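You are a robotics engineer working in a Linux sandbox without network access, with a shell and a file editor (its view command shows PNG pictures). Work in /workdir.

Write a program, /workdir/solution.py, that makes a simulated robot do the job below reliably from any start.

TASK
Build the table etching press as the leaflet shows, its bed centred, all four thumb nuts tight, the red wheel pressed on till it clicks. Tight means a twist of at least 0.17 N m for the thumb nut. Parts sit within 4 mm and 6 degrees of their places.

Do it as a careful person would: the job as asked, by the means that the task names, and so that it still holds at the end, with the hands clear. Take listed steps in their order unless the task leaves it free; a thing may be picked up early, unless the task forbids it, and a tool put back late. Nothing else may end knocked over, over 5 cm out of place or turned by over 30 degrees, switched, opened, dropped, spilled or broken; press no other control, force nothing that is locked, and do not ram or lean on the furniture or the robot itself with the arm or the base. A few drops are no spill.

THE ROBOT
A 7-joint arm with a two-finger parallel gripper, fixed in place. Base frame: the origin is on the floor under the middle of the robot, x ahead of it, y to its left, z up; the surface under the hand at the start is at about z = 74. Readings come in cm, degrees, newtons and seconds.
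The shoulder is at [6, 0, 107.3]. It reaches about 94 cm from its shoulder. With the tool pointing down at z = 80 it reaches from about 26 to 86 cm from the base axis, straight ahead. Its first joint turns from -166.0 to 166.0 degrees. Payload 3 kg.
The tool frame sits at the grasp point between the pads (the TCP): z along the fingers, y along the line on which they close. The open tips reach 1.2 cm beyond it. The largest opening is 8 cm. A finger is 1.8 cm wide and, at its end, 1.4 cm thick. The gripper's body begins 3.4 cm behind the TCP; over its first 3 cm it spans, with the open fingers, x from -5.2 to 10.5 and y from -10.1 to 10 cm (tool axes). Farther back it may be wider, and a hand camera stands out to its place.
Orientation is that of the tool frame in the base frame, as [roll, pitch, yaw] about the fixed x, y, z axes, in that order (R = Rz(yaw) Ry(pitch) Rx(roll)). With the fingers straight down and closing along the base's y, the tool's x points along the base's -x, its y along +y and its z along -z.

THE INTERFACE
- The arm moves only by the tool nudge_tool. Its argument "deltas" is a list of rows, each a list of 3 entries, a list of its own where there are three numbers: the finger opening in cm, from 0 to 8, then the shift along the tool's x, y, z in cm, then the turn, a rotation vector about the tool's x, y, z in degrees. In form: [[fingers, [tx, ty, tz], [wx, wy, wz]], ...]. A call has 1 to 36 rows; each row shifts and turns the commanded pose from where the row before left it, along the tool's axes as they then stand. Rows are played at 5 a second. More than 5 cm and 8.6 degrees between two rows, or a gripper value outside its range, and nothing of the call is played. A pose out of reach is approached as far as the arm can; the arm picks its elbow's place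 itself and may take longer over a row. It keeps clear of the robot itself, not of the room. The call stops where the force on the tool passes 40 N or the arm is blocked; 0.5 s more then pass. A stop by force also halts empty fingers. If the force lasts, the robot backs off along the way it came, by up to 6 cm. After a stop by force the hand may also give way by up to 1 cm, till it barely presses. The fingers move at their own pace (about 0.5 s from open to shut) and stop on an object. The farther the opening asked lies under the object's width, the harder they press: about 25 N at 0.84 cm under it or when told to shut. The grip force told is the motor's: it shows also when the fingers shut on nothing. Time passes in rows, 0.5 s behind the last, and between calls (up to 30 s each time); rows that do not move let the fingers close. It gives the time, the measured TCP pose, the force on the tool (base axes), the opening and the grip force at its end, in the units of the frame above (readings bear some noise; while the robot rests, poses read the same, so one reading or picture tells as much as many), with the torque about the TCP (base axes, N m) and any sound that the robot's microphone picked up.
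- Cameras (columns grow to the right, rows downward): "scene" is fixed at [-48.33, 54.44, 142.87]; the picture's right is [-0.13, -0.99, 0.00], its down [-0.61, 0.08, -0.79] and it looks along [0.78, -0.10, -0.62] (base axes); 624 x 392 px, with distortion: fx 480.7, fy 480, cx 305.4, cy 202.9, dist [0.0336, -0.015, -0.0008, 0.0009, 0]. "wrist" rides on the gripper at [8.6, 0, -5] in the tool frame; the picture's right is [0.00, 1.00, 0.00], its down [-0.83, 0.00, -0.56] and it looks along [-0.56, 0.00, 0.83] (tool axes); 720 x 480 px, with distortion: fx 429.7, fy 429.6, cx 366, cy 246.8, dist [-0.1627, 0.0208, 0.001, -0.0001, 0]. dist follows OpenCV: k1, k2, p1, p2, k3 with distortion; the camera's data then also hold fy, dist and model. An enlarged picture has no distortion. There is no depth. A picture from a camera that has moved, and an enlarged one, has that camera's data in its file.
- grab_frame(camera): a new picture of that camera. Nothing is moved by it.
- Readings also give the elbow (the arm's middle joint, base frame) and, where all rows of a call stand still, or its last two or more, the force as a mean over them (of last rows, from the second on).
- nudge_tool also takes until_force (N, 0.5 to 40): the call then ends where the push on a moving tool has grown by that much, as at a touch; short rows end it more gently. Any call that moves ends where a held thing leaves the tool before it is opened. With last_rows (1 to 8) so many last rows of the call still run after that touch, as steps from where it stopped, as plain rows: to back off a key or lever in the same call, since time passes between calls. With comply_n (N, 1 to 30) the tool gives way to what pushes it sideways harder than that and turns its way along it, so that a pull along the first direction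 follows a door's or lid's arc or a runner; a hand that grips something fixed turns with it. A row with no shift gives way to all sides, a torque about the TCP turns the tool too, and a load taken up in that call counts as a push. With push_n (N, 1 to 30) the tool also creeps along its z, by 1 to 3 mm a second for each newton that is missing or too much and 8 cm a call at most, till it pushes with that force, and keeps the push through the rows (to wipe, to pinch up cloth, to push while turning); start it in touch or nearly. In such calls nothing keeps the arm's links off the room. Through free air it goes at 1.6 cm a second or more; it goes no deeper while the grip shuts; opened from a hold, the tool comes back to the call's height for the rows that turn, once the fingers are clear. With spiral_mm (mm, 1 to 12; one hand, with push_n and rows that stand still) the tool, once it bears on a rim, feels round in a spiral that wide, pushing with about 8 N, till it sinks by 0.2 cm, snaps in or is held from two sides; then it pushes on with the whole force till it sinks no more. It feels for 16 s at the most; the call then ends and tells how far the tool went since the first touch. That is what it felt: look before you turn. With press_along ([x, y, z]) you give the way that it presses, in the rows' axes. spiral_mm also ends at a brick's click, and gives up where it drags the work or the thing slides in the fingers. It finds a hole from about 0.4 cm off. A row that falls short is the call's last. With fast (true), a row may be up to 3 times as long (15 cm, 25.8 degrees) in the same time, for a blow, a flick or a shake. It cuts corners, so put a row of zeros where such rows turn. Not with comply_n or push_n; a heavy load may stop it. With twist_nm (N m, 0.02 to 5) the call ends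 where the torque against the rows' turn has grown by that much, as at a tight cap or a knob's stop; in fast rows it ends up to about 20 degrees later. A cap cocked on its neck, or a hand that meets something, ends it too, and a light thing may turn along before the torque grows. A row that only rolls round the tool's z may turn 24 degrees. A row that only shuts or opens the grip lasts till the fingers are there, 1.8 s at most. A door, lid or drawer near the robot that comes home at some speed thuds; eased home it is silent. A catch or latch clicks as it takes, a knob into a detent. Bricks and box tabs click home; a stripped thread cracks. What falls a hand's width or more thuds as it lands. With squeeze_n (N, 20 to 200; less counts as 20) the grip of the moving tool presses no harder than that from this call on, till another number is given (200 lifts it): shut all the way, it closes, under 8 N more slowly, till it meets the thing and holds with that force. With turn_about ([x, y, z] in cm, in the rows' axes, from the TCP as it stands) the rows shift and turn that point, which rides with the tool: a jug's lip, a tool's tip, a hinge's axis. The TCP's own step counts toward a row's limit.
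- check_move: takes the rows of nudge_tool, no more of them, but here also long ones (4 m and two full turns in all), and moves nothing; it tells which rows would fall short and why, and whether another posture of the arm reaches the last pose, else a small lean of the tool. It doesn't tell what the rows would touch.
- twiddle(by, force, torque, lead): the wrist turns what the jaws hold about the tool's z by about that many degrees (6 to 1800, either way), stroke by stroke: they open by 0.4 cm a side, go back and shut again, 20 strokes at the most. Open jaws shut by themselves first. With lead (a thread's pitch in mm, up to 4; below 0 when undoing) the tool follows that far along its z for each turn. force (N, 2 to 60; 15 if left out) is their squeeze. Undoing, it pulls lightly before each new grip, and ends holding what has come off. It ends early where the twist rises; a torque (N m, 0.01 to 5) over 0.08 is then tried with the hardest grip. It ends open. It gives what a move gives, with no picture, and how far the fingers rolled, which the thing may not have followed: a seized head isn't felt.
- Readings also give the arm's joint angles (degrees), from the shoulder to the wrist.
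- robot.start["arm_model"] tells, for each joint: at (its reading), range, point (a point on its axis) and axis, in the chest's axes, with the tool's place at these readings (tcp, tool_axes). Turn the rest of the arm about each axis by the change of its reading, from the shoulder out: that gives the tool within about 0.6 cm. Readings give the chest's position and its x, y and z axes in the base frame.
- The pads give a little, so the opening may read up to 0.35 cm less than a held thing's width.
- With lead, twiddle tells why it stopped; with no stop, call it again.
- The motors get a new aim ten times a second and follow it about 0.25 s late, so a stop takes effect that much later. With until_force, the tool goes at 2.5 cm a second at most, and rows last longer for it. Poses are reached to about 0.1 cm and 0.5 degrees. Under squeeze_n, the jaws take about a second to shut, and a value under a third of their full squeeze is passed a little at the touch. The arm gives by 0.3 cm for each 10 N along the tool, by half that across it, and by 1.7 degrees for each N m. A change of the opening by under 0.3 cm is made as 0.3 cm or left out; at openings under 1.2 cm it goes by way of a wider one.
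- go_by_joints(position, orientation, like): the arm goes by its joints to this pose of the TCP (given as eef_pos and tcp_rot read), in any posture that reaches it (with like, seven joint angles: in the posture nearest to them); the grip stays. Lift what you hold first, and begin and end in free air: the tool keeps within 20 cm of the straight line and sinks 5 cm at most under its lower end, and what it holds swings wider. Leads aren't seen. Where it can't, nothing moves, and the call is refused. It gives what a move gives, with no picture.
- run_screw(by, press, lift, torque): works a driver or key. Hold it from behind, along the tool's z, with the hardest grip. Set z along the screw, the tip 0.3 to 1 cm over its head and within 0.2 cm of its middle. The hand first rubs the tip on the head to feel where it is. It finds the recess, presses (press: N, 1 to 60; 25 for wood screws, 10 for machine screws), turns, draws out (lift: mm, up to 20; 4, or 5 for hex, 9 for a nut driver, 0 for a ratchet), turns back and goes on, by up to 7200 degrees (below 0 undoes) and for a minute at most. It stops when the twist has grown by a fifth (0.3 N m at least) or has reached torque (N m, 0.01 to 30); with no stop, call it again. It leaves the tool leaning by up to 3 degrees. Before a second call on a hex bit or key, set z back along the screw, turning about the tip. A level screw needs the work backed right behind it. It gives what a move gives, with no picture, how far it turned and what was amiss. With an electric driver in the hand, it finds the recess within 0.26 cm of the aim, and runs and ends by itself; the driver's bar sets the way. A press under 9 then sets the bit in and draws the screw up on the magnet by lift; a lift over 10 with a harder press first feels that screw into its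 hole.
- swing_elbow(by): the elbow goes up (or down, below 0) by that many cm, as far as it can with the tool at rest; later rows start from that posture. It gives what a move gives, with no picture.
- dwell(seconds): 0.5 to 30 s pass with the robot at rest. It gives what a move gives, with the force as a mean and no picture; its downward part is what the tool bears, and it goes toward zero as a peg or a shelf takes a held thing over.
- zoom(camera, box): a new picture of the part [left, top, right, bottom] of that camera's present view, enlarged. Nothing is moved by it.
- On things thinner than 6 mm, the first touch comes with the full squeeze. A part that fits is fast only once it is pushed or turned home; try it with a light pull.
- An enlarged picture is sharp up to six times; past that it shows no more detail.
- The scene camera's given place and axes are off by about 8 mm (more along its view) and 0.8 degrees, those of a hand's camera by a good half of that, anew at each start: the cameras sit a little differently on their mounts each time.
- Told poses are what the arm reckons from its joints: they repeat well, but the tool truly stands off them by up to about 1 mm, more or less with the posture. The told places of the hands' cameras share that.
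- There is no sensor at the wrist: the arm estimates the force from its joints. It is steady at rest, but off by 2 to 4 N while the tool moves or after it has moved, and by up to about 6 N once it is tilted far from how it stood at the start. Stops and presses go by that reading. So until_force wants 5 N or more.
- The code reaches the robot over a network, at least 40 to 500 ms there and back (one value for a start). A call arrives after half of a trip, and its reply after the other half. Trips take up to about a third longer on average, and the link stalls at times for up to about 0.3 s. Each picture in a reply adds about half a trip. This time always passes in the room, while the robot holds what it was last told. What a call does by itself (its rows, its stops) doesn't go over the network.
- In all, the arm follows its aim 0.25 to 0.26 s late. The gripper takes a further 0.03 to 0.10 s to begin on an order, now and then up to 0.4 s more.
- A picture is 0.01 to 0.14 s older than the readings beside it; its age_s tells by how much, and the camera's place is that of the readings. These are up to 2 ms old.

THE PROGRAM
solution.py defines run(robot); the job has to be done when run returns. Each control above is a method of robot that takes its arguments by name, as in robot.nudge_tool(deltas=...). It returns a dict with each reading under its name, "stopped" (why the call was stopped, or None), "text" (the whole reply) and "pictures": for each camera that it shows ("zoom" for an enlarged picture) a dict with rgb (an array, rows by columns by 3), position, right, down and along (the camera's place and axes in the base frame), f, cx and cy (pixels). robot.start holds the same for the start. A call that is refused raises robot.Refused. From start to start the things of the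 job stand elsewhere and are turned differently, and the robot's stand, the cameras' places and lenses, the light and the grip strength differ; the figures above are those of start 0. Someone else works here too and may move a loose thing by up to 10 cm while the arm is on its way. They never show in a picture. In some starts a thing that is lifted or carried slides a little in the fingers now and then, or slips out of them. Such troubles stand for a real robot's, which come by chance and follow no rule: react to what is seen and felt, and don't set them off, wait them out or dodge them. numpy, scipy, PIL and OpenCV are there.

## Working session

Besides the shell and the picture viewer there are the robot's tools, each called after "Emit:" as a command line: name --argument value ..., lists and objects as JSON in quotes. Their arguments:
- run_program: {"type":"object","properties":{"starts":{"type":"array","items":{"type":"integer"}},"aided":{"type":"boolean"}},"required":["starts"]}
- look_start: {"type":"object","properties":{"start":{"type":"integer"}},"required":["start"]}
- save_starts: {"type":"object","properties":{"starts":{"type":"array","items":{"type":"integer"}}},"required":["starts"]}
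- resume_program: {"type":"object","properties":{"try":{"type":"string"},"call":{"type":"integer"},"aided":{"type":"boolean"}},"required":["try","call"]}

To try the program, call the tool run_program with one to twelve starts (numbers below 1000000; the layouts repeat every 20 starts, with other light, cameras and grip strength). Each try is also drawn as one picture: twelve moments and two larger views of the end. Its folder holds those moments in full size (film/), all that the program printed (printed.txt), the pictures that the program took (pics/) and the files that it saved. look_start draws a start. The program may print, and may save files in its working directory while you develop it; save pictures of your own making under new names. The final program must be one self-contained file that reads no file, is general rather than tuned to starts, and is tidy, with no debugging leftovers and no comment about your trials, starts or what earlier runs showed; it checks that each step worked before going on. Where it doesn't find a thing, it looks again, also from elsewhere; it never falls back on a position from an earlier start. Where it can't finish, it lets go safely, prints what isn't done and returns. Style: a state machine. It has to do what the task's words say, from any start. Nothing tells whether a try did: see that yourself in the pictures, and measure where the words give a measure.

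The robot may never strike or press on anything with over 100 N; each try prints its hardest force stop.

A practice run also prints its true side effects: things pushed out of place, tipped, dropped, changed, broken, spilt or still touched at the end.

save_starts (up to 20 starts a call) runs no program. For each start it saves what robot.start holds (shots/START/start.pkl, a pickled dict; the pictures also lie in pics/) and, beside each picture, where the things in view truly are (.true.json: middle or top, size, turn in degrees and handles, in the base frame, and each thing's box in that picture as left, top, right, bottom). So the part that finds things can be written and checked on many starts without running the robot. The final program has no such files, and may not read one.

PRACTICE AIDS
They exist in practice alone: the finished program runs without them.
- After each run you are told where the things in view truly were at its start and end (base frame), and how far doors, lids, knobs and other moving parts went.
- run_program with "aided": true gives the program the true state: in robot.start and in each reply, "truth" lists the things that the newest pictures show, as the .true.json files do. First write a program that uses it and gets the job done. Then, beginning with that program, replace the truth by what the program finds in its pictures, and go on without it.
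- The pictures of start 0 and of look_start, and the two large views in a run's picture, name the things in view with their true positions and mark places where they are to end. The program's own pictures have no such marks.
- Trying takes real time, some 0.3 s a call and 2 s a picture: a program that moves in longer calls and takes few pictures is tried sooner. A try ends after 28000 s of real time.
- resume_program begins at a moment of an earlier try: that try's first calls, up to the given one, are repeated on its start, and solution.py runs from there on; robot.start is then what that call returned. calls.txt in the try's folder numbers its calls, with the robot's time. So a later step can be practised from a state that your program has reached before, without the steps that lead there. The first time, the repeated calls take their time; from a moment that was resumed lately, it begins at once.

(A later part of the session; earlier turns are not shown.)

```bash
cd /workdir && sed -n 900,1360p solution.py
```

```text
                  turns_about(Z, 12), grips(X, 2.415, [(0, 0, 0.25)], range(0, 181, 10), back=0.35)
                  + grips(X, 2.415, [(0, 0, 0.1)], range(115, 166, 10), cost=0.5, back=0.7),
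                  proud=0.7, looms=0.1)
RED_WHEEL = Kind("wheel", WHEEL, red, [(9.85, 0, 3.3)], [(Z, 360), (X, 1), (-X, 1)], turns_about(X, 12),
                 grips(Y, 5.38, [(0.48, 0, 0)], range(-90, 91, 10))
                 + grips(Y, 5.38, [(-0.2, 0, 0)], (-62, -65, -37), cost=0.5)
                 + grips(Y, 5.38, [(-0.2, 0, 0)], (-40, -43), cost=1.5),
                 proud=0.7, topples=7, round=True, sideways=True)
KINDS = [BRONZE_BEARINGS, DARK_ROLLER, PRESS_BED, BRIGHT_ROLLER, NYLON_BEARINGS, YOKES, THUMB_NUTS, RED_WHEEL]


@dataclass(eq=False)
class Part:
    kind: Kind
    pose: np.ndarray
    views: list
    seat: tuple = None       # where it has been fitted
    set_downs: int = 0

    @property
    def body(self):
        return self.kind.solid, self.pose

    @property
    def place(self):
        return self.pose[:3, 3]


def colour_fits(view, kind, T):
    """Whether the part is as brassy in the picture as its kind; a nut may also glare white."""
    points = apply(T, 0.8 * kind.solid.skin)
    x, y = np.round(view.project(points[view.shows(points)])).astype(int).T
    if kind is THUMB_NUTS or not len(x):
        return True
    colours = view.rgb[None, y, x]
    r, _, b = channels(colours)
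    brassiness = brassy(colours).mean() * (np.mean(r / b) > 1.35)
    return brassiness > 0.12 if kind is BRONZE_BEARINGS else brassiness < 0.3


def identify(views, kind, place, known=()):
    """The pose of a part near a place that best explains the views, or None if the last one lacks it."""
    solid, guesses, groups = kind.solid, list(known), kind.rests()
    if kind.small:
        groups += [[spin(22 * axis) @ turn for turn in group for axis in lathe([(1, 0)], 6)] for group in groups]
    for group in groups:
        found = search(views[-1], solid, kind.colour, group, place, 1.6, 0.1 if kind.small else 0.15)
        guesses += [fit_pose(views[-1:], solid, T, narrowing(0.25, 0.06, 6))[0] for _, T in found[:3]]
    fits = [fit_pose(views, solid, T, narrowing(0.25, 0.05, 7))[0] for T in guesses]
    best = kind.settled(max(fits, key=lambda T: evidence(views, solid, T)))
    return best if likeness(views[-1], solid, best) > ALIKE and colour_fits(views[-1], kind, best) else None


# ---------------------------------------------------------------------------
# What lies where on the bench, and looking for it
# ---------------------------------------------------------------------------

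HAND_OUTLINE = np.vstack([HAND.corners, box((-0.9, 0.9), (-3.5, 3.5), (1.2,))])
WRIST_ROOM = 6.5


def past_leaflet(points):
    return (points @ (0, 1, -0.58)).max() - 13.7


def trespass(tool):
    """How far the hand reaches towards the leaflet behind the board or the cloths beside it."""
    points = apply(tool, HAND_OUTLINE)
    x, y, z = points.T
    shirt = np.minimum.reduce([x - 36.5 - z / 2, y - 3, 4.5 - z])
    rag = np.minimum.reduce([-x - 35 - z / 2, y - 3 - z / 2, 10 - z])
    return max(past_leaflet(points), shirt.max(), rag.max(), 0)


def viewpoint(point, distance, bearing, slant):
    """The tool's pose from which the camera looks at a point along a bearing, so far off straight down."""
    camera_at_point = pose(point) @ spin(Z * bearing) @ spin(Y * (CAMERA_SLANT - slant)) @ FINGERS_DOWN
    return camera_at_point @ pose(-apply(CAMERA, Z * distance))


def around(points, margin):
    return (np.reshape(points, (-1, 1, 3)) + margin * np.vstack([np.eye(3), -np.eye(3)])).reshape(-1, 3)


def clearance(points, bodies):
    return np.min([solid.distance(apply(inverse(T), points)) for solid, T in bodies], axis=0)


class Bench:
    def __init__(self, arm):
        self.arm = arm
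        self.frame = np.eye(4)
        self.parts = []
        self.dismissed = []  # (kind, place) where a close look showed no such part

    def bodies(self, but=None):
        return [(BENCH, np.eye(4)), (BOARD, self.frame), (CHOCKS, self.frame)] + self.things(but)

    def things(self, but=None):
        return [(FRAME, self.frame)] + [part.body for part in self.parts if part is not but]

    def blocks(self, bodies, margin, but=None):
        return any(too_close(body, other, margin) for other in self.bodies(but) for body in bodies)

    def admits(self, tool):
        """Whether the arm reaches a pose with its wrist clear of the press and the leaflet."""
        joints = self.arm.kinematics.solve(tool)
        if joints is None:
            return False
        wrist = self.arm.kinematics.wrist(joints)
        return min(clearance(wrist, self.bodies()).min(), -past_leaflet(wrist)) > WRIST_ROOM

    def missing(self, kind):
        return len(kind.seats) - sum(part.kind is kind for part in self.parts)

    def picture_of(self, part, margin=1.5):
        view = self.arm.picture(around(apply(part.pose, part.kind.solid.corners), margin))
        view.screens += self.screens_near(part)
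        return view

    def screens_near(self, part):
        return [(solid, T) for solid, T in self.things(part)
                if gap(T, part.pose)[0] < 1.5 * solid.radius + part.kind.solid.radius + 2]

    def hidden_share(self, part, tool):
        """How much of a part other things hide from the camera, with the tool at a pose."""
        points, eye = part.kind.solid.points, (tool @ CAMERA)[:3, 3]
        points = apply(part.pose, points[::len(points) // 40])
        hidden = np.zeros(len(points), bool)
        for screen, T in self.screens_near(part):
            hidden |= screen.hides(apply(inverse(T), points), apply(inverse(T), eye))
        return hidden.mean()

    def track_frame(self):
        """Measure the frame anew in a wide picture, since its board can slide on the bench."""
        view = self.arm.picture()
        view.screens += [part.body for part in self.parts]
        last = pose(-self.frame[2, 3] * Z) @ self.frame
        if len(view.edges_of(FRAME, last)[0]) < 120:
            return

        def fitted(guess, spread):
            return fit_pose([view], FRAME, guess, narrowing(spread), ((spread, spread, 0.02), (0.001, 0.001, 1)))

        found, score = fitted(last, 0.2)
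        if score < 0.48:
            turns = [spin(Z * yaw) @ last for yaw in range(-30, 31, 3)]
            guesses = [pose(step) @ last for step in box((-1, 0, 1), (-1, 0, 1), (0,))]
            guesses.append(search(view, FRAME, green, turns, last[:3, 3], 12, 0.3)[0][1])
            fits = [fitted(guess, 0.4) for guess in guesses]
            found, score = max(fits, key=lambda fit: evidence([view], FRAME, fit[0]))
            if score < 0.53:
                return
        found = pose(found[:3, 3]) @ spin(Z * bearing_of(found[:3, 0]))
        for part in self.parts:
            if part.seat:
                part.pose = found @ inverse(self.frame) @ part.pose
        self.frame = found

    def sight_frame(self):
        self.face(apply(self.frame, (0, 5, 4)), 34, 90, 20)
        self.track_frame()

    def go_to_first(self, tools):
        for tool in tools:
            if not trespass(tool) and self.admits(tool) and not self.blocks(hand_bodies(tool, self.arm.opening), 1.5):
                return self.arm.travel(tool)
        raise Trouble("no viewpoint is in reach")

    def face(self, point, distance, bearing, slant):
        """Aim the camera at a point, as nearly in the given way as the arm can."""
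        changes = sorted(itertools.product((0, 20, -20, 40, -40), (0, 10, -10, 20, 30)), key=np.linalg.norm)
        self.go_to_first(viewpoint(point, distance, bearing + turn, slant + tilt) for turn, tilt in changes)

    def look_at(self, part, margin=2.5):
        """A picture of a part from where it is least hidden, and from another side than the last one."""
        outward = bearing_of(part.place - self.arm.kinematics.points[0])
        choices = []
        for turn, slant in itertools.product(range(-135, 136, 27), (10, 22, 34, 46)):
            tool = viewpoint(part.place, 21 + 0.7 * part.kind.solid.radius, outward + turn, slant)
            eye = (tool @ CAMERA)[:3, 3]
            apart = min([angle_between(eye - part.place, view.eye - part.place) for view in part.views[-2:]] + [45])
            cost = 3 * self.hidden_share(part, tool) - apart / 30 + abs(turn) / 200 + abs(slant - 25) / 60
            choices.append((cost, tool))
        self.go_to_first(tool for _, tool in sorted(choices, key=lambda choice: choice[0]))
        return self.picture_of(part, margin)

    def confirm(self, part):
        """Take a close look at a supposed part, and a second one if in doubt; gives whether it is there."""
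        part.views = []
        for _ in range(2):
            part.views.append(self.look_at(part))
            found = identify(part.views, part.kind, part.place, [part.pose])
            if found is None:
                return False
            part.pose = found
            if likeness(part.views[-1], part.kind.solid, found) > SURE:
                return True
        return likeness(part.views[0], part.kind.solid, part.pose) > ALIKE

    def survey(self, stations, bearing, thorough):
        """Look round each station, along a bearing, for all parts that are missing."""
        tiles = []
        self.arm.set_fingers(8)
        for x, y in stations:
            self.face((x, y, 0), 42, bearing, 10)
            view = self.arm.picture()
            tiles += [(view, np.array([x + dx, y + dy, 1.2])) for dx in (-8, 8) for dy in (-11, 9)]
        for kind in sorted(KINDS, key=lambda kind: -kind.solid.radius):
            if self.missing(kind):
                turns = sum(kind.rests(), [])
                hits = [(score - self.doubt(kind, T[:3, 3]), T, view.eye) for view, middle in tiles
                        for score, T in search(view, kind.solid, kind.colour, turns, middle, 10.5, 0.2, peaks=3)
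                        if view.shows(around(T[:3, 3], 1)).all()]
                self.follow_up(kind, sorted(hits, key=lambda hit: -hit[0]), thorough)

    def doubt(self, kind, place):
        """What speaks against a hit: it lies on the leaflet or off the bench, or was looked at in vain."""
        in_vain = sum(other is kind and np.linalg.norm(place - spot) < 2 for other, spot in self.dismissed)
        return 0.12 * in_vain + (not -25 < place[1] < 16)

    def follow_up(self, kind, hits, thorough):
        """Take a close look at the best hits till all parts of a kind are found."""
        passed, looks = [], len(kind.seats) + 3
        for score, T, eye in hits:
            if score < 0.4 or not looks or not self.missing(kind):
                break
            if any(np.linalg.norm(T[:3, 3] - place) < 2 for place in passed):
                continue
            passed.append(T[:3, 3])
            part = Part(kind, pose(self.in_front(T[:3, 3], eye), T[:3, :3]), [])
            if self.is_known(part) or (part.place[2] > T[2, 3] and not thorough):
                continue
            looks -= 1
            if self.confirm(part) and not self.is_known(part) and self.is_borne(part):
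                self.parts.append(part)
            else:
                self.dismissed.append((kind, T[:3, 3]))

    def in_front(self, place, eye):
        """A place, drawn towards the eye till it is in front of the frame and the known parts."""
        line = place + np.arange(0, 14, 0.25)[:, None] * unit(eye - place)
        inside = np.flatnonzero(clearance(line[:-4], self.things()) < 0)
        return line[inside.max() + 4] if len(inside) else place

    def is_known(self, part):
        beside = [np.linalg.norm((other.place - part.place)[:2]) for other in self.parts if other.kind.small]
        return min(beside, default=9) < 1.5 or clearance([part.place], self.things())[0] < 0.1

    def is_borne(self, part):
        return abs(clearance(apply(part.pose, part.kind.solid.skin), self.bodies()).min()) < 0.7


# ---------------------------------------------------------------------------
# Planning: how to take a part, how to bring it to its seat, and where to put it down
# ---------------------------------------------------------------------------

RUN_UP = 7.0
RELEASE = 0.5
LET_GO_EARLY = 1.07
SHOVE = 4.0
TURNS = (0, 30, -30, 60, -60, 90, -90)
LEANING = [pose(2 * Z) @ turn @ spin(Y * 48) @ FINGERS_DOWN for turn in turns_about(Z, 2)]
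SPOTS = np.vstack([box(np.arange(-29.3, 30, 2.5), np.arange(-12, 5, 2.5), (0,)),
                   box((-40, -37, 37, 40), range(-15, -2, 3), (-BOARD_THICKNESS,))])


def lean_of(tool):
    return angle_between(tool[:3, 2], -Z)


def awkwardness(tool):
    roll = abs(90 - angle_between(tool[:3, 1], Z))
    return lean_of(tool) / 40 + roll / 40 + 4 * trespass(tool)


def ways_down(kind, held, width):
    """(cost, tool pose) for standing a held part on a level top at the origin; cheapest the right way up."""
    ways = []
    for pitch in range(-63, 64, 3):
        tool = spin(Y * pitch) @ FINGERS_DOWN @ pose(-held[:3, 3])
        tool = pose(-Z * apply(tool @ held, kind.solid.corners)[:, 2].min()) @ tool
        hand, *fingers = (apply(T, solid.corners)[:, 2].min() for solid, T in hand_bodies(tool, width + RELEASE))
        if hand > 0.4 and min(fingers) > 0.12:
            tilt, wrongness = min((kind.tilt(tool @ held, up), angle_between(up, Z) / 90) for up, _ in kind.ups)
            if tilt < kind.topples:
                ways.append((wrongness + tilt / 40 + abs(pitch) / 200, tool))
    return sorted(ways, key=lambda way: way[0])


@dataclass
class Pick:
    tool: np.ndarray
    width: float
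    opening: float
    held: np.ndarray     # the part's pose in the tool's axes
    cost: float
    margin: float = 0.0  # the room that it leaves round the fingers


@dataclass
class Fit:
    seat: np.ndarray     # the seat, with the frame's axes
    tool: np.ndarray     # the tool's pose with the part in it
    entry: np.ndarray
    short: float         # how far from there the part has to be let go

    def tool_at(self, distance):
        return pose(distance * self.entry) @ self.tool

    def tool_for(self, offset):
        """The tool's pose with the part shifted and turned from its seat."""
        return self.seat @ offset @ inverse(self.seat) @ self.tool


class Planner:
    def __init__(self, bench):
        self.bench = bench
        self.failed = []     # tool poses at which a grip came to nothing

    def reaches(self, *tools):
        return all(map(self.bench.admits, tools))

    def outward(self, place):
        return unit((place - self.bench.arm.kinematics.points[0]) * (1, 1, 0))

    def fit(self, part, seat, held, width, facing=None):
        """How a part that is held in a given way gets to its seat, the camera's side `facing`; or None."""
        kind, frame = part.kind, self.bench.frame
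        entry = frame[:3, :3] @ kind.entry
        if facing is None:
            facing = entry if kind.sideways else -self.outward(frame[:3, 3])
        seated = frame @ pose(seat)
        plans = [Fit(seated, seated @ symmetry @ inverse(held), entry, 0) for symmetry in kind.symmetries]
        for plan in sorted(plans, key=lambda plan: abs(plan.tool[2, 1]) - plan.tool[:3, 0] @ facing):
            if (angle_between(plan.tool[:3, 2], -entry - Z) > 25 or abs(plan.tool[2, 1]) > 0.3
                    or trespass(plan.tool) > 0.5):
                continue
            for plan.short in np.arange(0, kind.slide + 0.01, 0.15):
                if not self.bench.blocks(hand_bodies(plan.tool_at(plan.short), width + RELEASE), 0.12, part):
                    if self.reaches(plan.tool_at(plan.short), plan.tool_at(kind.hover)):
                        return replace(plan, short=LET_GO_EARLY * plan.short)
                    break
        return None

    def picks(self, part):
        """All ways to take a part, not yet checked for room."""
        choices, outward = [], self.outward(part.place)
        for symmetry, grip in itertools.product(part.kind.symmetries, part.kind.grips):
            held = inverse(symmetry @ grip.tool)
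            tool = part.pose @ inverse(held)
            closing = tool[:3, 1]
            if tool[2, 2] > -0.45 or tool[2, 0] < -0.6 or abs(closing[2]) > 0.6:
                continue
            levelled = turned_in_place(tool, swing(closing, closing * (1, 1, 0)))
            slope = gap(tool, levelled)[1]
            for share, lift in itertools.product((0, 0.5, 1) if slope > 5 else (1,), (0, 0.25)):
                eased = pose(lift * Z) @ blend(tool, levelled, share)
                cost = (grip.cost + awkwardness(eased) + share * slope / 12 + 2 * lift + lean_of(inverse(held)) / 40
                        + 0.8 * (part.kind.small and held[0, 3] < -0.5) + 0.3 * eased[:3, 0] @ outward
                        + 2 * (part.kind.sideways and held[0, 0] < 0)
                        + 2 * sum(np.less(gap(eased, failed), (1, 35)).all() for failed in self.failed))
                choices += [Pick(eased, grip.width, grip.width + spare, held, cost + extra)
                            for spare, extra in ((1.6, 0), (0.7, 0.5))]
        return choices

    def has_room(self, part, tool, opening, margin=0.13):
        """Whether the hand can come down in front of a pose and go forward to it."""
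        before = tool @ pose(-RUN_UP * Z)
        way = [tool @ pose(-back * Z) for back in (0, 1, 2.5, 4.5)] + [pose(up * Z) @ before for up in (0, 1.5, 3)]
        for step in way:
            hand, *fingers = hand_bodies(step, opening)
            if self.bench.blocks([hand], margin + 0.2, part) or self.bench.blocks(fingers, margin, part):
                return False
        return self.reaches(tool, before, self.bench.arm.raised(before))

    def is_overhung(self, part, place, tool, opening):
        """Whether anything juts out over the hand, or over its part at a given pose."""
        return any(self.bench.blocks(hand_bodies(up @ tool, opening), 0.1, part)
                   or self.bench.blocks([(part.kind.solid, up @ place)], -0.1, part)
                   for up in (pose(height * Z) for height in (1.5, 3, 4.5)))

    def pick(self, part, seat):
        """The best way to take a part, so that it can go straight to its seat or be put down better; or None."""
        picks, detours = self.picks(part), {}
        for pick in picks:
            key = pick.held.tobytes()
            if key not in detours:
                direct = seat and self.fit(part, seat, pick.held, pick.width)
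                detours[key] = 0 if direct else 3 + 4 * part.set_downs + 10 * min(
                    (cost for cost, _ in ways_down(part.kind, pick.held, pick.width)), default=np.inf)
            pick.cost += detours[key]
        picks.sort(key=lambda pick: pick.cost)
        return self.clearest(part, picks, 0.13) or self.clearest(part, picks, 0)

    def clearest(self, part, picks, margin):
        """The cheapest of the sorted picks for which there is room, counting what hides the part from the camera."""
        best, least = None, np.inf
        for pick in picks:
            if pick.cost >= least:
                break
            hidden = [self.bench.hidden_share(part, pick.tool @ pose(-back * Z)) for back in (0, RUN_UP)]
            cost = pick.cost + hidden[0] + 3 * hidden[1] ** 2
            if cost < least and self.has_room(part, pick.tool, pick.opening, margin):
                cost += 3 * self.is_overhung(part, part.pose, pick.tool, pick.width)
                if cost < least:
                    best, least = replace(pick, cost=cost, margin=margin), cost
        return best

    def gets_cramped(self, part):
        """Whether a small loose part will be much harder to take once the bed juts out of the frame."""
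        bench = self.bench
        if part.seat or part.set_downs or not part.kind.small or gap(part.pose, bench.frame)[0] > 22:
            return False
        now = self.pick(part, None)
        bench.parts.append(Part(PRESS_BED, bench.frame @ pose(PRESS_BED.seats[0]), []))
        later = self.pick(part, None)
        bench.parts.pop()
        return bool(now) and (later is None or later.cost > now.cost + 3)

    def resting(self, part, held, width):
        """The tool's pose for putting a held part down at a free spot nearby, or None."""
        solid, raised = part.kind.solid, SPOTS + 0.5 * Z
        obstacles = self.bench.bodies(part)[2:]
        crowding = (np.maximum(solid.radius + 2.5 - clearance(raised, obstacles), 0)
                    + 0.3 * np.maximum(11 - clearance(raised, [(FRAME, self.bench.frame)]), 0))
        spots = SPOTS[np.argsort(crowding + np.linalg.norm(SPOTS - part.place, axis=1) / 25)[:40]]
        fallback = None
        for (_, way), spot, turn in itertools.product(ways_down(part.kind, held, width)[:3], spots, TURNS):
            stand = pose(spot) @ spin(Z * (bearing_of(self.outward(spot)) + turn))
            tool = stand @ way
            if (not trespass(tool) and not any(too_close((solid, tool @ held), other, 0.4) for other in obstacles)
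                    and self.has_room(part, tool, width + RELEASE)
                    and not self.is_overhung(part, tool @ held, tool, width)):
                ready = part.kind.tilt(tool @ held, Z) < 45 and not part.kind.sideways
                if ready or all(not trespass(stand @ T) and self.has_room(part, stand @ T, width) for T in LEANING):
                    return tool
                fallback = tool if fallback is None else fallback
        return fallback

    def shove(self, part):
        """Where the shut fingers begin and end to push a hemmed-in part into the open, or None."""
        bench, solid = self.bench, part.kind.solid
        corners = apply(part.pose, solid.corners) - part.place
        ways = [way for way in lathe([(1, 0)], 16) if abs((part.place + SHOVE * way)[1] + 6) < 14]
        ways.sort(key=lambda way: -clearance(part.place + corners + SHOVE * way, bench.bodies(part)[2:]).mean())
        for way in ways:
            steps = [pose(far * way + 0.3 * Z) for far in np.arange(1, SHOVE + 1)]
            if bench.blocks([(solid, step @ part.pose) for step in steps], 0, part):
                continue
            for lift, turn in itertools.product((0.3, 1.1), turns_about(Z, 12)):
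                tool = turn @ FINGERS_DOWN
                reach = (apply(tool, box((-0.9, 0.9), (-1.5, 1.5), (0,))) @ way).max() + 0.4
                height = corners[:, 2].min() + 1.2 + lift
                tool[:3, 3] = part.place + way * ((corners @ way).min() - reach) + Z * height
                if (lift < np.ptp(corners[:, 2]) - 0.3 and not trespass(tool) and self.has_room(None, tool, 0)
                        and not any(bench.blocks(hand_bodies(step @ tool, 0), 0.35, part) for step in steps)):
                    return tool, pose(SHOVE * way) @ tool
        return None

    def is_free(self, part, held, width, start, end):
```

```bash
cd /workdir && sed -n 1360,1830p solution.py
```

```text
    def is_free(self, part, held, width, start, end):
        """Whether the hand can take its part the short, straight way from one pose to another."""
        if not np.less(gap(start, end), (20, 50)).all():
            return False
        joints = self.bench.arm.joints
        for share in np.linspace(0, 1, 20):
            tool = blend(start, end, share)
            joints = self.bench.arm.kinematics.follow(tool, joints, margin=8)
            bodies = hand_bodies(tool, width) + [(part.kind.solid, tool @ held)]
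            if joints is None or self.bench.blocks(bodies, 0.6, part):
                return False
        return True

    def push(self, part, distance):
        """The tool's pose with the shut fingers on top of a part, and how far of a distance they can go down."""
        top = part.place * (1, 1, 0) + Z * (apply(part.pose, part.kind.solid.corners)[:, 2].max() + 1.2)
        best = None, 0
        for turn in turns_about(Z, 4):
            tool = pose(top, (turn @ self.bench.frame @ FINGERS_DOWN)[:3, :3])
            for depth in np.arange(0, distance + 0.5, 0.2) if self.reaches(tool) else ():
                if self.bench.blocks(hand_bodies(pose(-depth * Z) @ tool, 0), 0.1, part):
                    break
                best = max(best, (tool, depth), key=lambda way: way[1])
        return best


# ---------------------------------------------------------------------------
# The job, as a state machine: each state is a method that gives the next one
# ---------------------------------------------------------------------------

BENCH_HEIGHT = 74.0
SWEEPS = [([(x, -3) for x in (-32, 0, 32)], 90),
          ([(x, -9) for x in (-46, -16, 16, 46)], 60),
          ([(x, 4) for x in (-30, 0, 30)], 125)]
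SIDESTEPS = [0 * X, 0 * X, 0.1 * X, -0.1 * X, 0.1 * Y, -0.1 * Y, *lathe([(0.2, 0)], 8)]
SLACK_IN_FINGERS = (0.5, 0.2, 0.5), (5, 20, 5)
STATES_PER_STEP = 70
THREAD_PITCH = 0.1
STROKE_TWIST = 0.36
TIGHT = 0.27
MOST_STROKES = 16


class Job:
    def __init__(self, robot):
        self.robot = robot
        self.arm = Arm(robot)
        self.bench = Bench(self.arm)
        self.planner = Planner(self.bench)
        self.steps = [(kind, seat) for kind in KINDS for seat in kind.seats]
        self.calibrated = self.way_clear = False
        self.part = self.pick = self.held = self.plan = self.lost_at = None
        self.states = self.sweeps = self.misfits = self.strokes = 0

    def hold(self, held):
        """Note the part's pose in the tool's axes, or None where the fingers are empty."""
        self.held = held
        self.arm.load = np.zeros((0, 3)) if held is None else apply(held, self.part.kind.solid.corners)

    @property
    def seat(self):
        """Where the part in hand goes; None where it is only being moved aside."""
        kind, seat = self.steps[0]
        return seat if self.part.kind is kind else None

    # Finding things

    def find_press(self):
        """Find the frame, take its axes for all that follows, and calibrate the wrist camera on it."""
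        arm, bench = self.arm, self.bench
        arm.move_origin(inverse(arm.origin))
        scene = View(self.robot.grab_frame(camera="scene")["pictures"]["scene"])
        arm.move_origin(spot_frame(scene, BENCH_HEIGHT)[1])
        bench.face((0, 0, 4), 34, 90, 15)
        turns = [spin(Z * yaw) for yaw in range(-15, 16, 2)]
        arm.move_origin(search(arm.picture(), FRAME, green, turns, np.zeros(3), 8, 0.3)[0][1])
        views, marks = [], []
        for bearing, slant, distance in ((90, 8, 24), (160, 34, 23), (90, 48, 28), (20, 34, 23)):
            bench.face((0, 0, 6), distance, bearing, slant)
            views.append(arm.picture(around((0, 0, 6), 9.5)))
        for opening in (8, 1.5):
            arm.set_fingers(opening)
            view = arm.picture(apply(arm.pose, box((-1.5, 1.5), (-opening / 2 - 2, opening / 2 + 2), (-1.5, 2))))
            marks += pad_marks(view, arm.pose, arm.opening)
        frame, mount_error, score = calibrate(views, marks, np.eye(4))
        if score < 0.3:
            raise Trouble("the frame was not made out")
        arm.move_origin(frame)
        arm.mount_error, self.calibrated = mount_error, True
        return self.survey

    def survey(self):
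        """Look for missing parts: first where one was lost, then over the whole bench from changing sides."""
        if self.lost_at is not None:
            stations, bearing, self.lost_at = [self.lost_at], 90, None
        elif self.sweeps < 2 * len(SWEEPS):
            stations, bearing = SWEEPS[self.sweeps % len(SWEEPS)]
            self.sweeps += 1
        else:
            return self.give_up
        self.bench.survey(stations, bearing, thorough=bool(self.bench.parts))
        return self.choose

    def choose(self):
        """Take up the leaflet's next step."""
        if not self.steps:
            return self.finish
        if self.steps[0][0] is PRESS_BED and not self.way_clear:
            return self.clear_way
        loose = [part for part in self.bench.parts if part.kind is self.steps[0][0] and not part.seat]
        if not loose:
            return self.survey
        self.part = min(loose, key=lambda part: angle_between(part.pose[:3, 2], Z))
        if self.part.kind.sideways:
            self.bench.sight_frame()
        return self.approach

    def clear_way(self):
        """Before the bed goes in, move aside any part that it would hem in."""
        if any(map(self.bench.missing, KINDS)) and self.sweeps < 2:
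            return self.survey
        self.part = next(filter(self.planner.gets_cramped, list(self.bench.parts)), None)
        if self.part and self.states < STATES_PER_STEP / 2:
            return self.approach
        self.way_clear = True
        self.states = self.sweeps = 0
        return self.choose

    def locate(self):
        """Take a fresh look at a part that may have shifted."""
        if not self.bench.confirm(self.part):
            return self.lose_part()
        return self.approach if self.seat else self.choose

    def lose_part(self):
        print(f"The {self.part.kind.name} is not where it was; looking for it.")
        self.lost_at = self.part.place[:2] if self.held is None else (self.arm.pose @ self.held)[:2, 3]
        self.bench.parts.remove(self.part)
        self.hold(None)
        self.part = None
        return self.survey

    # Taking a part

    def approach(self):
        """Plan a grip, go in front of it and make sure of how the part lies."""
        part, planner = self.part, self.planner
        self.pick = pick = planner.pick(part, self.seat)
        if pick is None:
            return self.shove
        self.arm.set_fingers(pick.opening)
        self.arm.travel(pick.tool @ pose(-RUN_UP * Z))
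        part.views = part.views[-2:] + [self.bench.picture_of(part)]
        found = identify(part.views, part.kind, part.place, [part.pose])
        if found is None:
            planner.failed.append(pick.tool)
            return self.locate
        as_planned = self.follow(found) and planner.has_room(part, pick.tool, pick.opening, pick.margin - 0.1)
        return self.grip if as_planned else self.approach

    def shove(self):
        """Push a part that the fingers cannot get round into the open."""
        way = self.planner.shove(self.part)
        if way is None:
            raise Trouble(f"there is no room to take the {self.part.kind.name}")
        self.arm.set_fingers(0)
        self.arm.travel(pose(3 * Z) @ way[0])
        self.arm.feel_along(way)
        self.part.pose = pose(0.8 * (self.arm.pose - way[0])[:3, 3] * (1, 1, 0)) @ self.part.pose
        self.back_off()
        return self.locate

    def follow(self, found):
        """Take a new pose for the part and shift the grip with it; gives whether the change was slight."""
        part, pick = self.part, self.pick
        before, part.pose = part.pose, part.kind.nearest(found, part.pose)
        pick.tool = pose(((part.pose - before) @ inverse(pick.held))[:3, 3]) @ pick.tool
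        swing_out = np.linalg.norm(part.kind.solid.corners @ (part.pose - before)[:3, :3].T, axis=1).max()
        return gap(before, found)[0] < 1 and part.kind.angle(found, before) < 8 and swing_out < 0.5

    def grip(self):
        arm, part, pick = self.arm, self.part, self.pick
        self.planner.failed.append(pick.tool)
        touched = arm.move(pick.tool, 1.0, until_force=10)
        if gap(arm.pose, pick.tool)[0] > 0.4:
            self.back_off()
            raise Trouble("the fingers met something")
        if self.bench.hidden_share(part, arm.pose) < 0.6 and not self.lies_ready():
            self.back_off()
            return self.locate
        if not touched and gap(arm.aim, pick.tool)[0] > 0.12:
            arm.move_freely(pick.tool, 0.3)
        held = inverse(arm.pose) @ part.pose
        held = pose(PAD_MIDDLE * Z) @ swing(held[:3, :3] @ pick.held[1, :3], Y) @ pose(-PAD_MIDDLE * Z) @ held
        held[1, 3] = pick.held[1, 3]
        self.hold(held)
        arm.set_fingers(0)
        if not self.holds():
            self.let_go(pick.opening)
            raise Trouble(f"the fingers missed the {part.kind.name}")
        self.planner.failed.pop()
        if part.kind.proud and self.seat and self.is_home(part.pose, part.kind.proud, leeway=0.2):
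            return self.fastening()
        arm.move_freely(self.way_out(), 1.0)
        return self.carry

    def way_out(self):
        """Where the tool first goes with its part: out of the guides, back from under something, or else up."""
        arm, part = self.arm, self.part
        if self.seat and self.is_home(part.pose, part.kind.hover, 20, leeway=0.3):
            return pose(4 * self.bench.frame[:3, :3] @ part.kind.entry) @ arm.aim
        if self.planner.is_overhung(part, part.pose, arm.aim, self.pick.width):
            return arm.aim @ pose(-RUN_UP * Z)
        return pose(4 * Z) @ arm.aim

    def lies_ready(self):
        """Whether the part still lies as planned, now that it is between the fingers."""
        part = self.part
        part.views = part.views[-2:] + [self.bench.picture_of(part)]
        found = fit_pose(part.views, part.kind.solid, part.pose, narrowing(0.2))[0]
        return likeness(part.views[-1], part.kind.solid, found) > 0.7 * ALIKE and self.follow(found)

    def holds(self):
        return self.held is not None and abs(self.arm.opening - self.pick.width + 0.12) < 0.37

    def measure_held(self):
        """See how the part sits in the fingers."""
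        arm, part, solid = self.arm, self.part, self.part.kind.solid
        if not self.holds():
            raise Trouble(f"the {part.kind.name} has slipped")
        part.pose = arm.pose @ self.held
        views = [self.bench.picture_of(part)]

        def fitted(slide, turn):
            guess = arm.pose @ pose(slide) @ spin(Y * turn) @ self.held
            return fit_pose(views, solid, guess, narrowing(0.2, 0.03), SLACK_IN_FINGERS, arm.pose[:3, :3])[0]

        found = fitted(0 * X, 0)
        if likeness(views[0], solid, found) < 0.5 or gap(found, part.pose)[0] > 0.35:
            slides = itertools.product((0 * X, 0.5 * X, -0.5 * X, 0.5 * Z, -0.5 * Z), (0, 12, -12, 28, -28))
            found = max(itertools.starmap(fitted, slides), key=lambda T: evidence(views, solid, T))
        if likeness(views[0], solid, found) > 0.7 * ALIKE:
            part.pose = pose(part.kind.looms * unit(found[:3, 3] - views[0].eye)) @ part.kind.settled(found)
            self.hold(inverse(arm.pose) @ part.pose)

    def bring(self, tool):
        """Take the held part to a pose of the tool: low where the way is short and free, else over the press."""
        arm, above = self.arm, pose(3 * Z) @ tool
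        far = gap(arm.aim, tool)[0] > 3
        if far and not arm.adrift and self.planner.is_free(self.part, self.held, self.pick.width, arm.aim, above):
            arm.move_freely(above, 1.5)
            arm.move_freely(tool, 1.5)
        else:
            arm.travel(tool)

    def back_off(self):
        self.arm.move(self.arm.aim @ pose(-RUN_UP * Z), 1.0)

    def let_go(self, opening):
        self.arm.set_fingers(opening)
        self.part.pose = self.arm.pose @ self.held
        self.hold(None)
        self.back_off()

    def set_down(self):
        """Put the part down, as upright as the grip allows, to take it anew."""
        self.measure_held()
        tool = self.planner.resting(self.part, self.held, self.pick.width)
        if tool is None:
            raise Trouble(f"there is no room to put the {self.part.kind.name} down")
        self.bring(pose(1.5 * Z) @ tool)
        self.arm.move(pose(-0.1 * Z) @ tool, 0.25, until_force=10)
        self.let_go(self.pick.width + RELEASE)
        self.part.set_downs += 1
        return self.locate

    # Fitting a part

    def carry(self):
        """Bring the part before its seat, and measure it and the frame there."""
        arm, part = self.arm, self.part
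        plan = self.seat and self.planner.fit(part, self.seat, self.held, self.pick.width)
        if plan is None:
            return self.set_down
        self.bring(plan.tool_at(part.kind.hover))
        self.measure_held()
        if not part.kind.sideways:
            self.bench.track_frame()
        self.plan = self.planner.fit(part, self.seat, self.held, self.pick.width, facing=arm.pose[:3, 0])
        lined_up = self.plan and np.less(gap(self.plan.tool_at(part.kind.hover), arm.pose), (1.0, 10)).all()
        return self.insert if lined_up else self.carry

    def off_seat(self, T):
        """How far a pose of the part is from its seat, along the frame's axes, and by what angle."""
        seated = self.bench.frame @ pose(self.seat)
        return apply(inverse(seated), T[:3, 3]), self.part.kind.angle(T, seated)

    def is_home(self, T, short=0.0, most_angle=10, leeway=0.0):
        """Whether a pose of the part is on its way in, no more than `short` from its seat."""
        offset, angle = self.off_seat(T)
        entry = self.part.kind.entry
        offset -= entry * np.clip(offset @ entry, 0, short)
        return (np.abs(offset) - leeway < self.part.kind.play).all() and angle < most_angle

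    def insert(self):
        arm, plan, kind = self.arm, self.plan, self.part.kind
        sidestep = SIDESTEPS[self.misfits % len(SIDESTEPS)]
        plan.tool = pose((self.bench.frame @ swing(Z, kind.entry))[:3, :3] @ sidestep) @ plan.tool
        arm.move_freely(plan.tool_at(kind.hover - 0.2), 1.0)
        arm.heard = ""
        arm.feel_along([*map(plan.tool_for, kind.way_in), plan.tool_at(plan.short or kind.proud - 0.35)])
        self.measure_held()
        if not self.is_home(self.part.pose, max(plan.short, kind.proud) + 0.05, leeway=0.25 * (kind.slide > 1)):
            self.misfits += 1
            arm.move_freely(plan.tool_at(kind.hover), 0.8)
            raise Trouble(f"the {kind.name} did not go in")
        return self.fastening()

    def fastening(self):
        self.strokes = 0
        return {THUMB_NUTS: self.tighten, RED_WHEEL: self.press_wheel}.get(self.part.kind, self.release)

    def wind_back(self):
        """Open the fingers and wind the wrist back, squarely over the nut; gives the room to turn."""
        arm = self.arm
        low, high = arm.kinematics.limits[6] + (14, -14)
        stud = apply(self.bench.frame, self.seat)
        self.part.pose = pose(stud + Z * max(self.part.place[2] - stud[2], 0))
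        upright = pose(self.part.place + 0.8 * Z) @ spin(Z * (bearing_of(arm.pose[:3, 1]) - 90)) @ FINGERS_DOWN
        arm.asked_opening = self.pick.width + 0.9
        arm.play(arm.still_rows(3) + arm.rows_to(upright, 1) + arm.roll_rows(low - arm.joints[6]))
        return high - arm.joints[6]

    def take_nut(self):
        self.arm.set_fingers(0)
        self.hold(inverse(self.arm.pose) @ self.part.pose)
        if not self.holds():
            raise Trouble("the thumb nut has come off its stud")

    def tighten(self):
        """Run the nut down stroke by stroke till it resists or should be down."""
        arm = self.arm
        while self.strokes < MOST_STROKES:
            self.strokes += 1
            stroke = self.wind_back()
            self.take_nut()
            lead, left = THREAD_PITCH * stroke / 360, self.off_seat(self.part.pose)[0] @ Z
            rows = arm.rows_to(arm.aim @ pose(lead * Z), 1) + arm.roll_rows(stroke, 23.9 if left > 0.15 else 12)
            if arm.play(rows, twist_nm=STROKE_TWIST) or left < 0.01:
                return self.try_nut
            self.part.pose = pose(-lead * Z) @ self.part.pose
        self.misfits += 1
        arm.move(pose(2 * Z) @ arm.aim, 0.2, until_force=10)
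        raise Trouble("the thumb nut does not come tight")

    def try_nut(self):
        """Turn on in small steps. A tight nut resists the wrist and, as it stays, its corners force the jaws apart."""
        arm = self.arm
        self.wind_back()
        unloaded = arm.twist
        self.take_nut()
        openings, twists = [arm.opening], []
        while len(twists) < 8 or (len(twists) < 28 and np.ptp(openings[-9:]) > 0.025):
            arm.play(arm.roll_rows(4) + arm.still_rows(1))
            openings.append(arm.opening)
            twists.append(unloaded - arm.twist)
            if openings[-1] - min(openings[-3:]) > 0.035 and max(twists[-2:]) > TIGHT:
                return self.release
        return self.tighten

    def press_wheel(self):
        """Push the wheel on in small steps till it clicks."""
        arm, outward = self.arm, self.bench.frame[:3, 0]
        for _ in range(14):
            if re.search("snap|click", arm.heard):
                return self.release
            arm.move(pose(-0.08 * outward) @ arm.aim)
        self.misfits += 1
        arm.move(pose(self.part.kind.hover * outward) @ arm.aim, 0.3)
        raise Trouble("the wheel did not click")

    def release(self):
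        self.let_go(self.pick.width + RELEASE)
        return self.check

    def check(self):
        """See whether the part sits in its seat; where it seems not to, look from another side as well."""
        part, solid = self.part, self.part.kind.solid
        left = max(self.off_seat(part.pose)[0] @ part.kind.entry, 0)
        part.pose, part.views = part.kind.nearest(self.bench.frame @ pose(self.seat), part.pose), []
        for in_doubt in (False, True):
            part.views.append(self.bench.look_at(part, 4))
            if in_doubt:
                self.bench.track_frame()
            guesses = [pose(apply(self.bench.frame, self.seat + out * part.kind.entry), part.pose[:3, :3])
                       for out in np.arange(0, left + 0.8, 0.4)]
            found = max((fit_pose(part.views, solid, T, narrowing(0.2), (0.3, 10))[0] for T in guesses),
                        key=lambda T: evidence(part.views, solid, T))
            seen = max(likeness(view, solid, found) for view in part.views) > ALIKE
            if seen and self.is_home(found, most_angle=5.5):
                part.seat, part.views = self.steps.pop(0)[1], []
                self.part = None
                self.states = self.sweeps = self.misfits = 0
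                return self.choose
        if not seen:
            return self.lose_part()
        part.pose = part.kind.settled(found)
        self.misfits += 1
        stuck = self.is_home(found, part.kind.hover, 20) and not part.kind.proud
        return self.press_home if stuck and self.misfits % 2 else self.approach

    def press_home(self):
        """Push a part that hangs in its guides down with the shut fingers."""
        tool, depth = self.planner.push(self.part, self.off_seat(self.part.pose)[0] @ Z)
        if tool is not None:
            self.arm.set_fingers(0)
            self.arm.travel(pose(Z) @ tool)
            self.arm.feel_along([pose(-depth * Z) @ tool])
            self.back_off()
        return self.check

    # Setbacks and endings

    def recover(self):
        if not self.calibrated:
            return self.find_press
        if self.part is None:
            return self.choose
        if self.holds():
            if self.part.kind.sideways or self.misfits % 4 == 2:
                self.bench.sight_frame()
            return self.carry
        if self.held is None:
            return self.locate
        self.arm.set_fingers(self.pick.opening)
        return self.lose_part()

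    def give_up(self):
        if self.holds():
            self.set_down()
        return self.finish

    def finish(self):
        self.arm.set_fingers(self.arm.opening + 1)
        self.arm.move(pose(8 * Z) @ self.arm.raised(self.arm.aim))
        return None


def run(robot):
    job = Job(robot)
    state = job.find_press
    while state:
        job.states += 1
        try:
            state = state()
        except (Trouble, robot.Refused) as trouble:
            print(f"Setback: {trouble}")
            state = {job.give_up: job.finish, job.finish: None}.get(state, job.recover)
        if job.states == STATES_PER_STEP:
            state = job.give_up
    if job.steps:
        print("Not fitted:", ", ".join(kind.name for kind, _ in job.steps))
    else:
        print("The press is built.")
```

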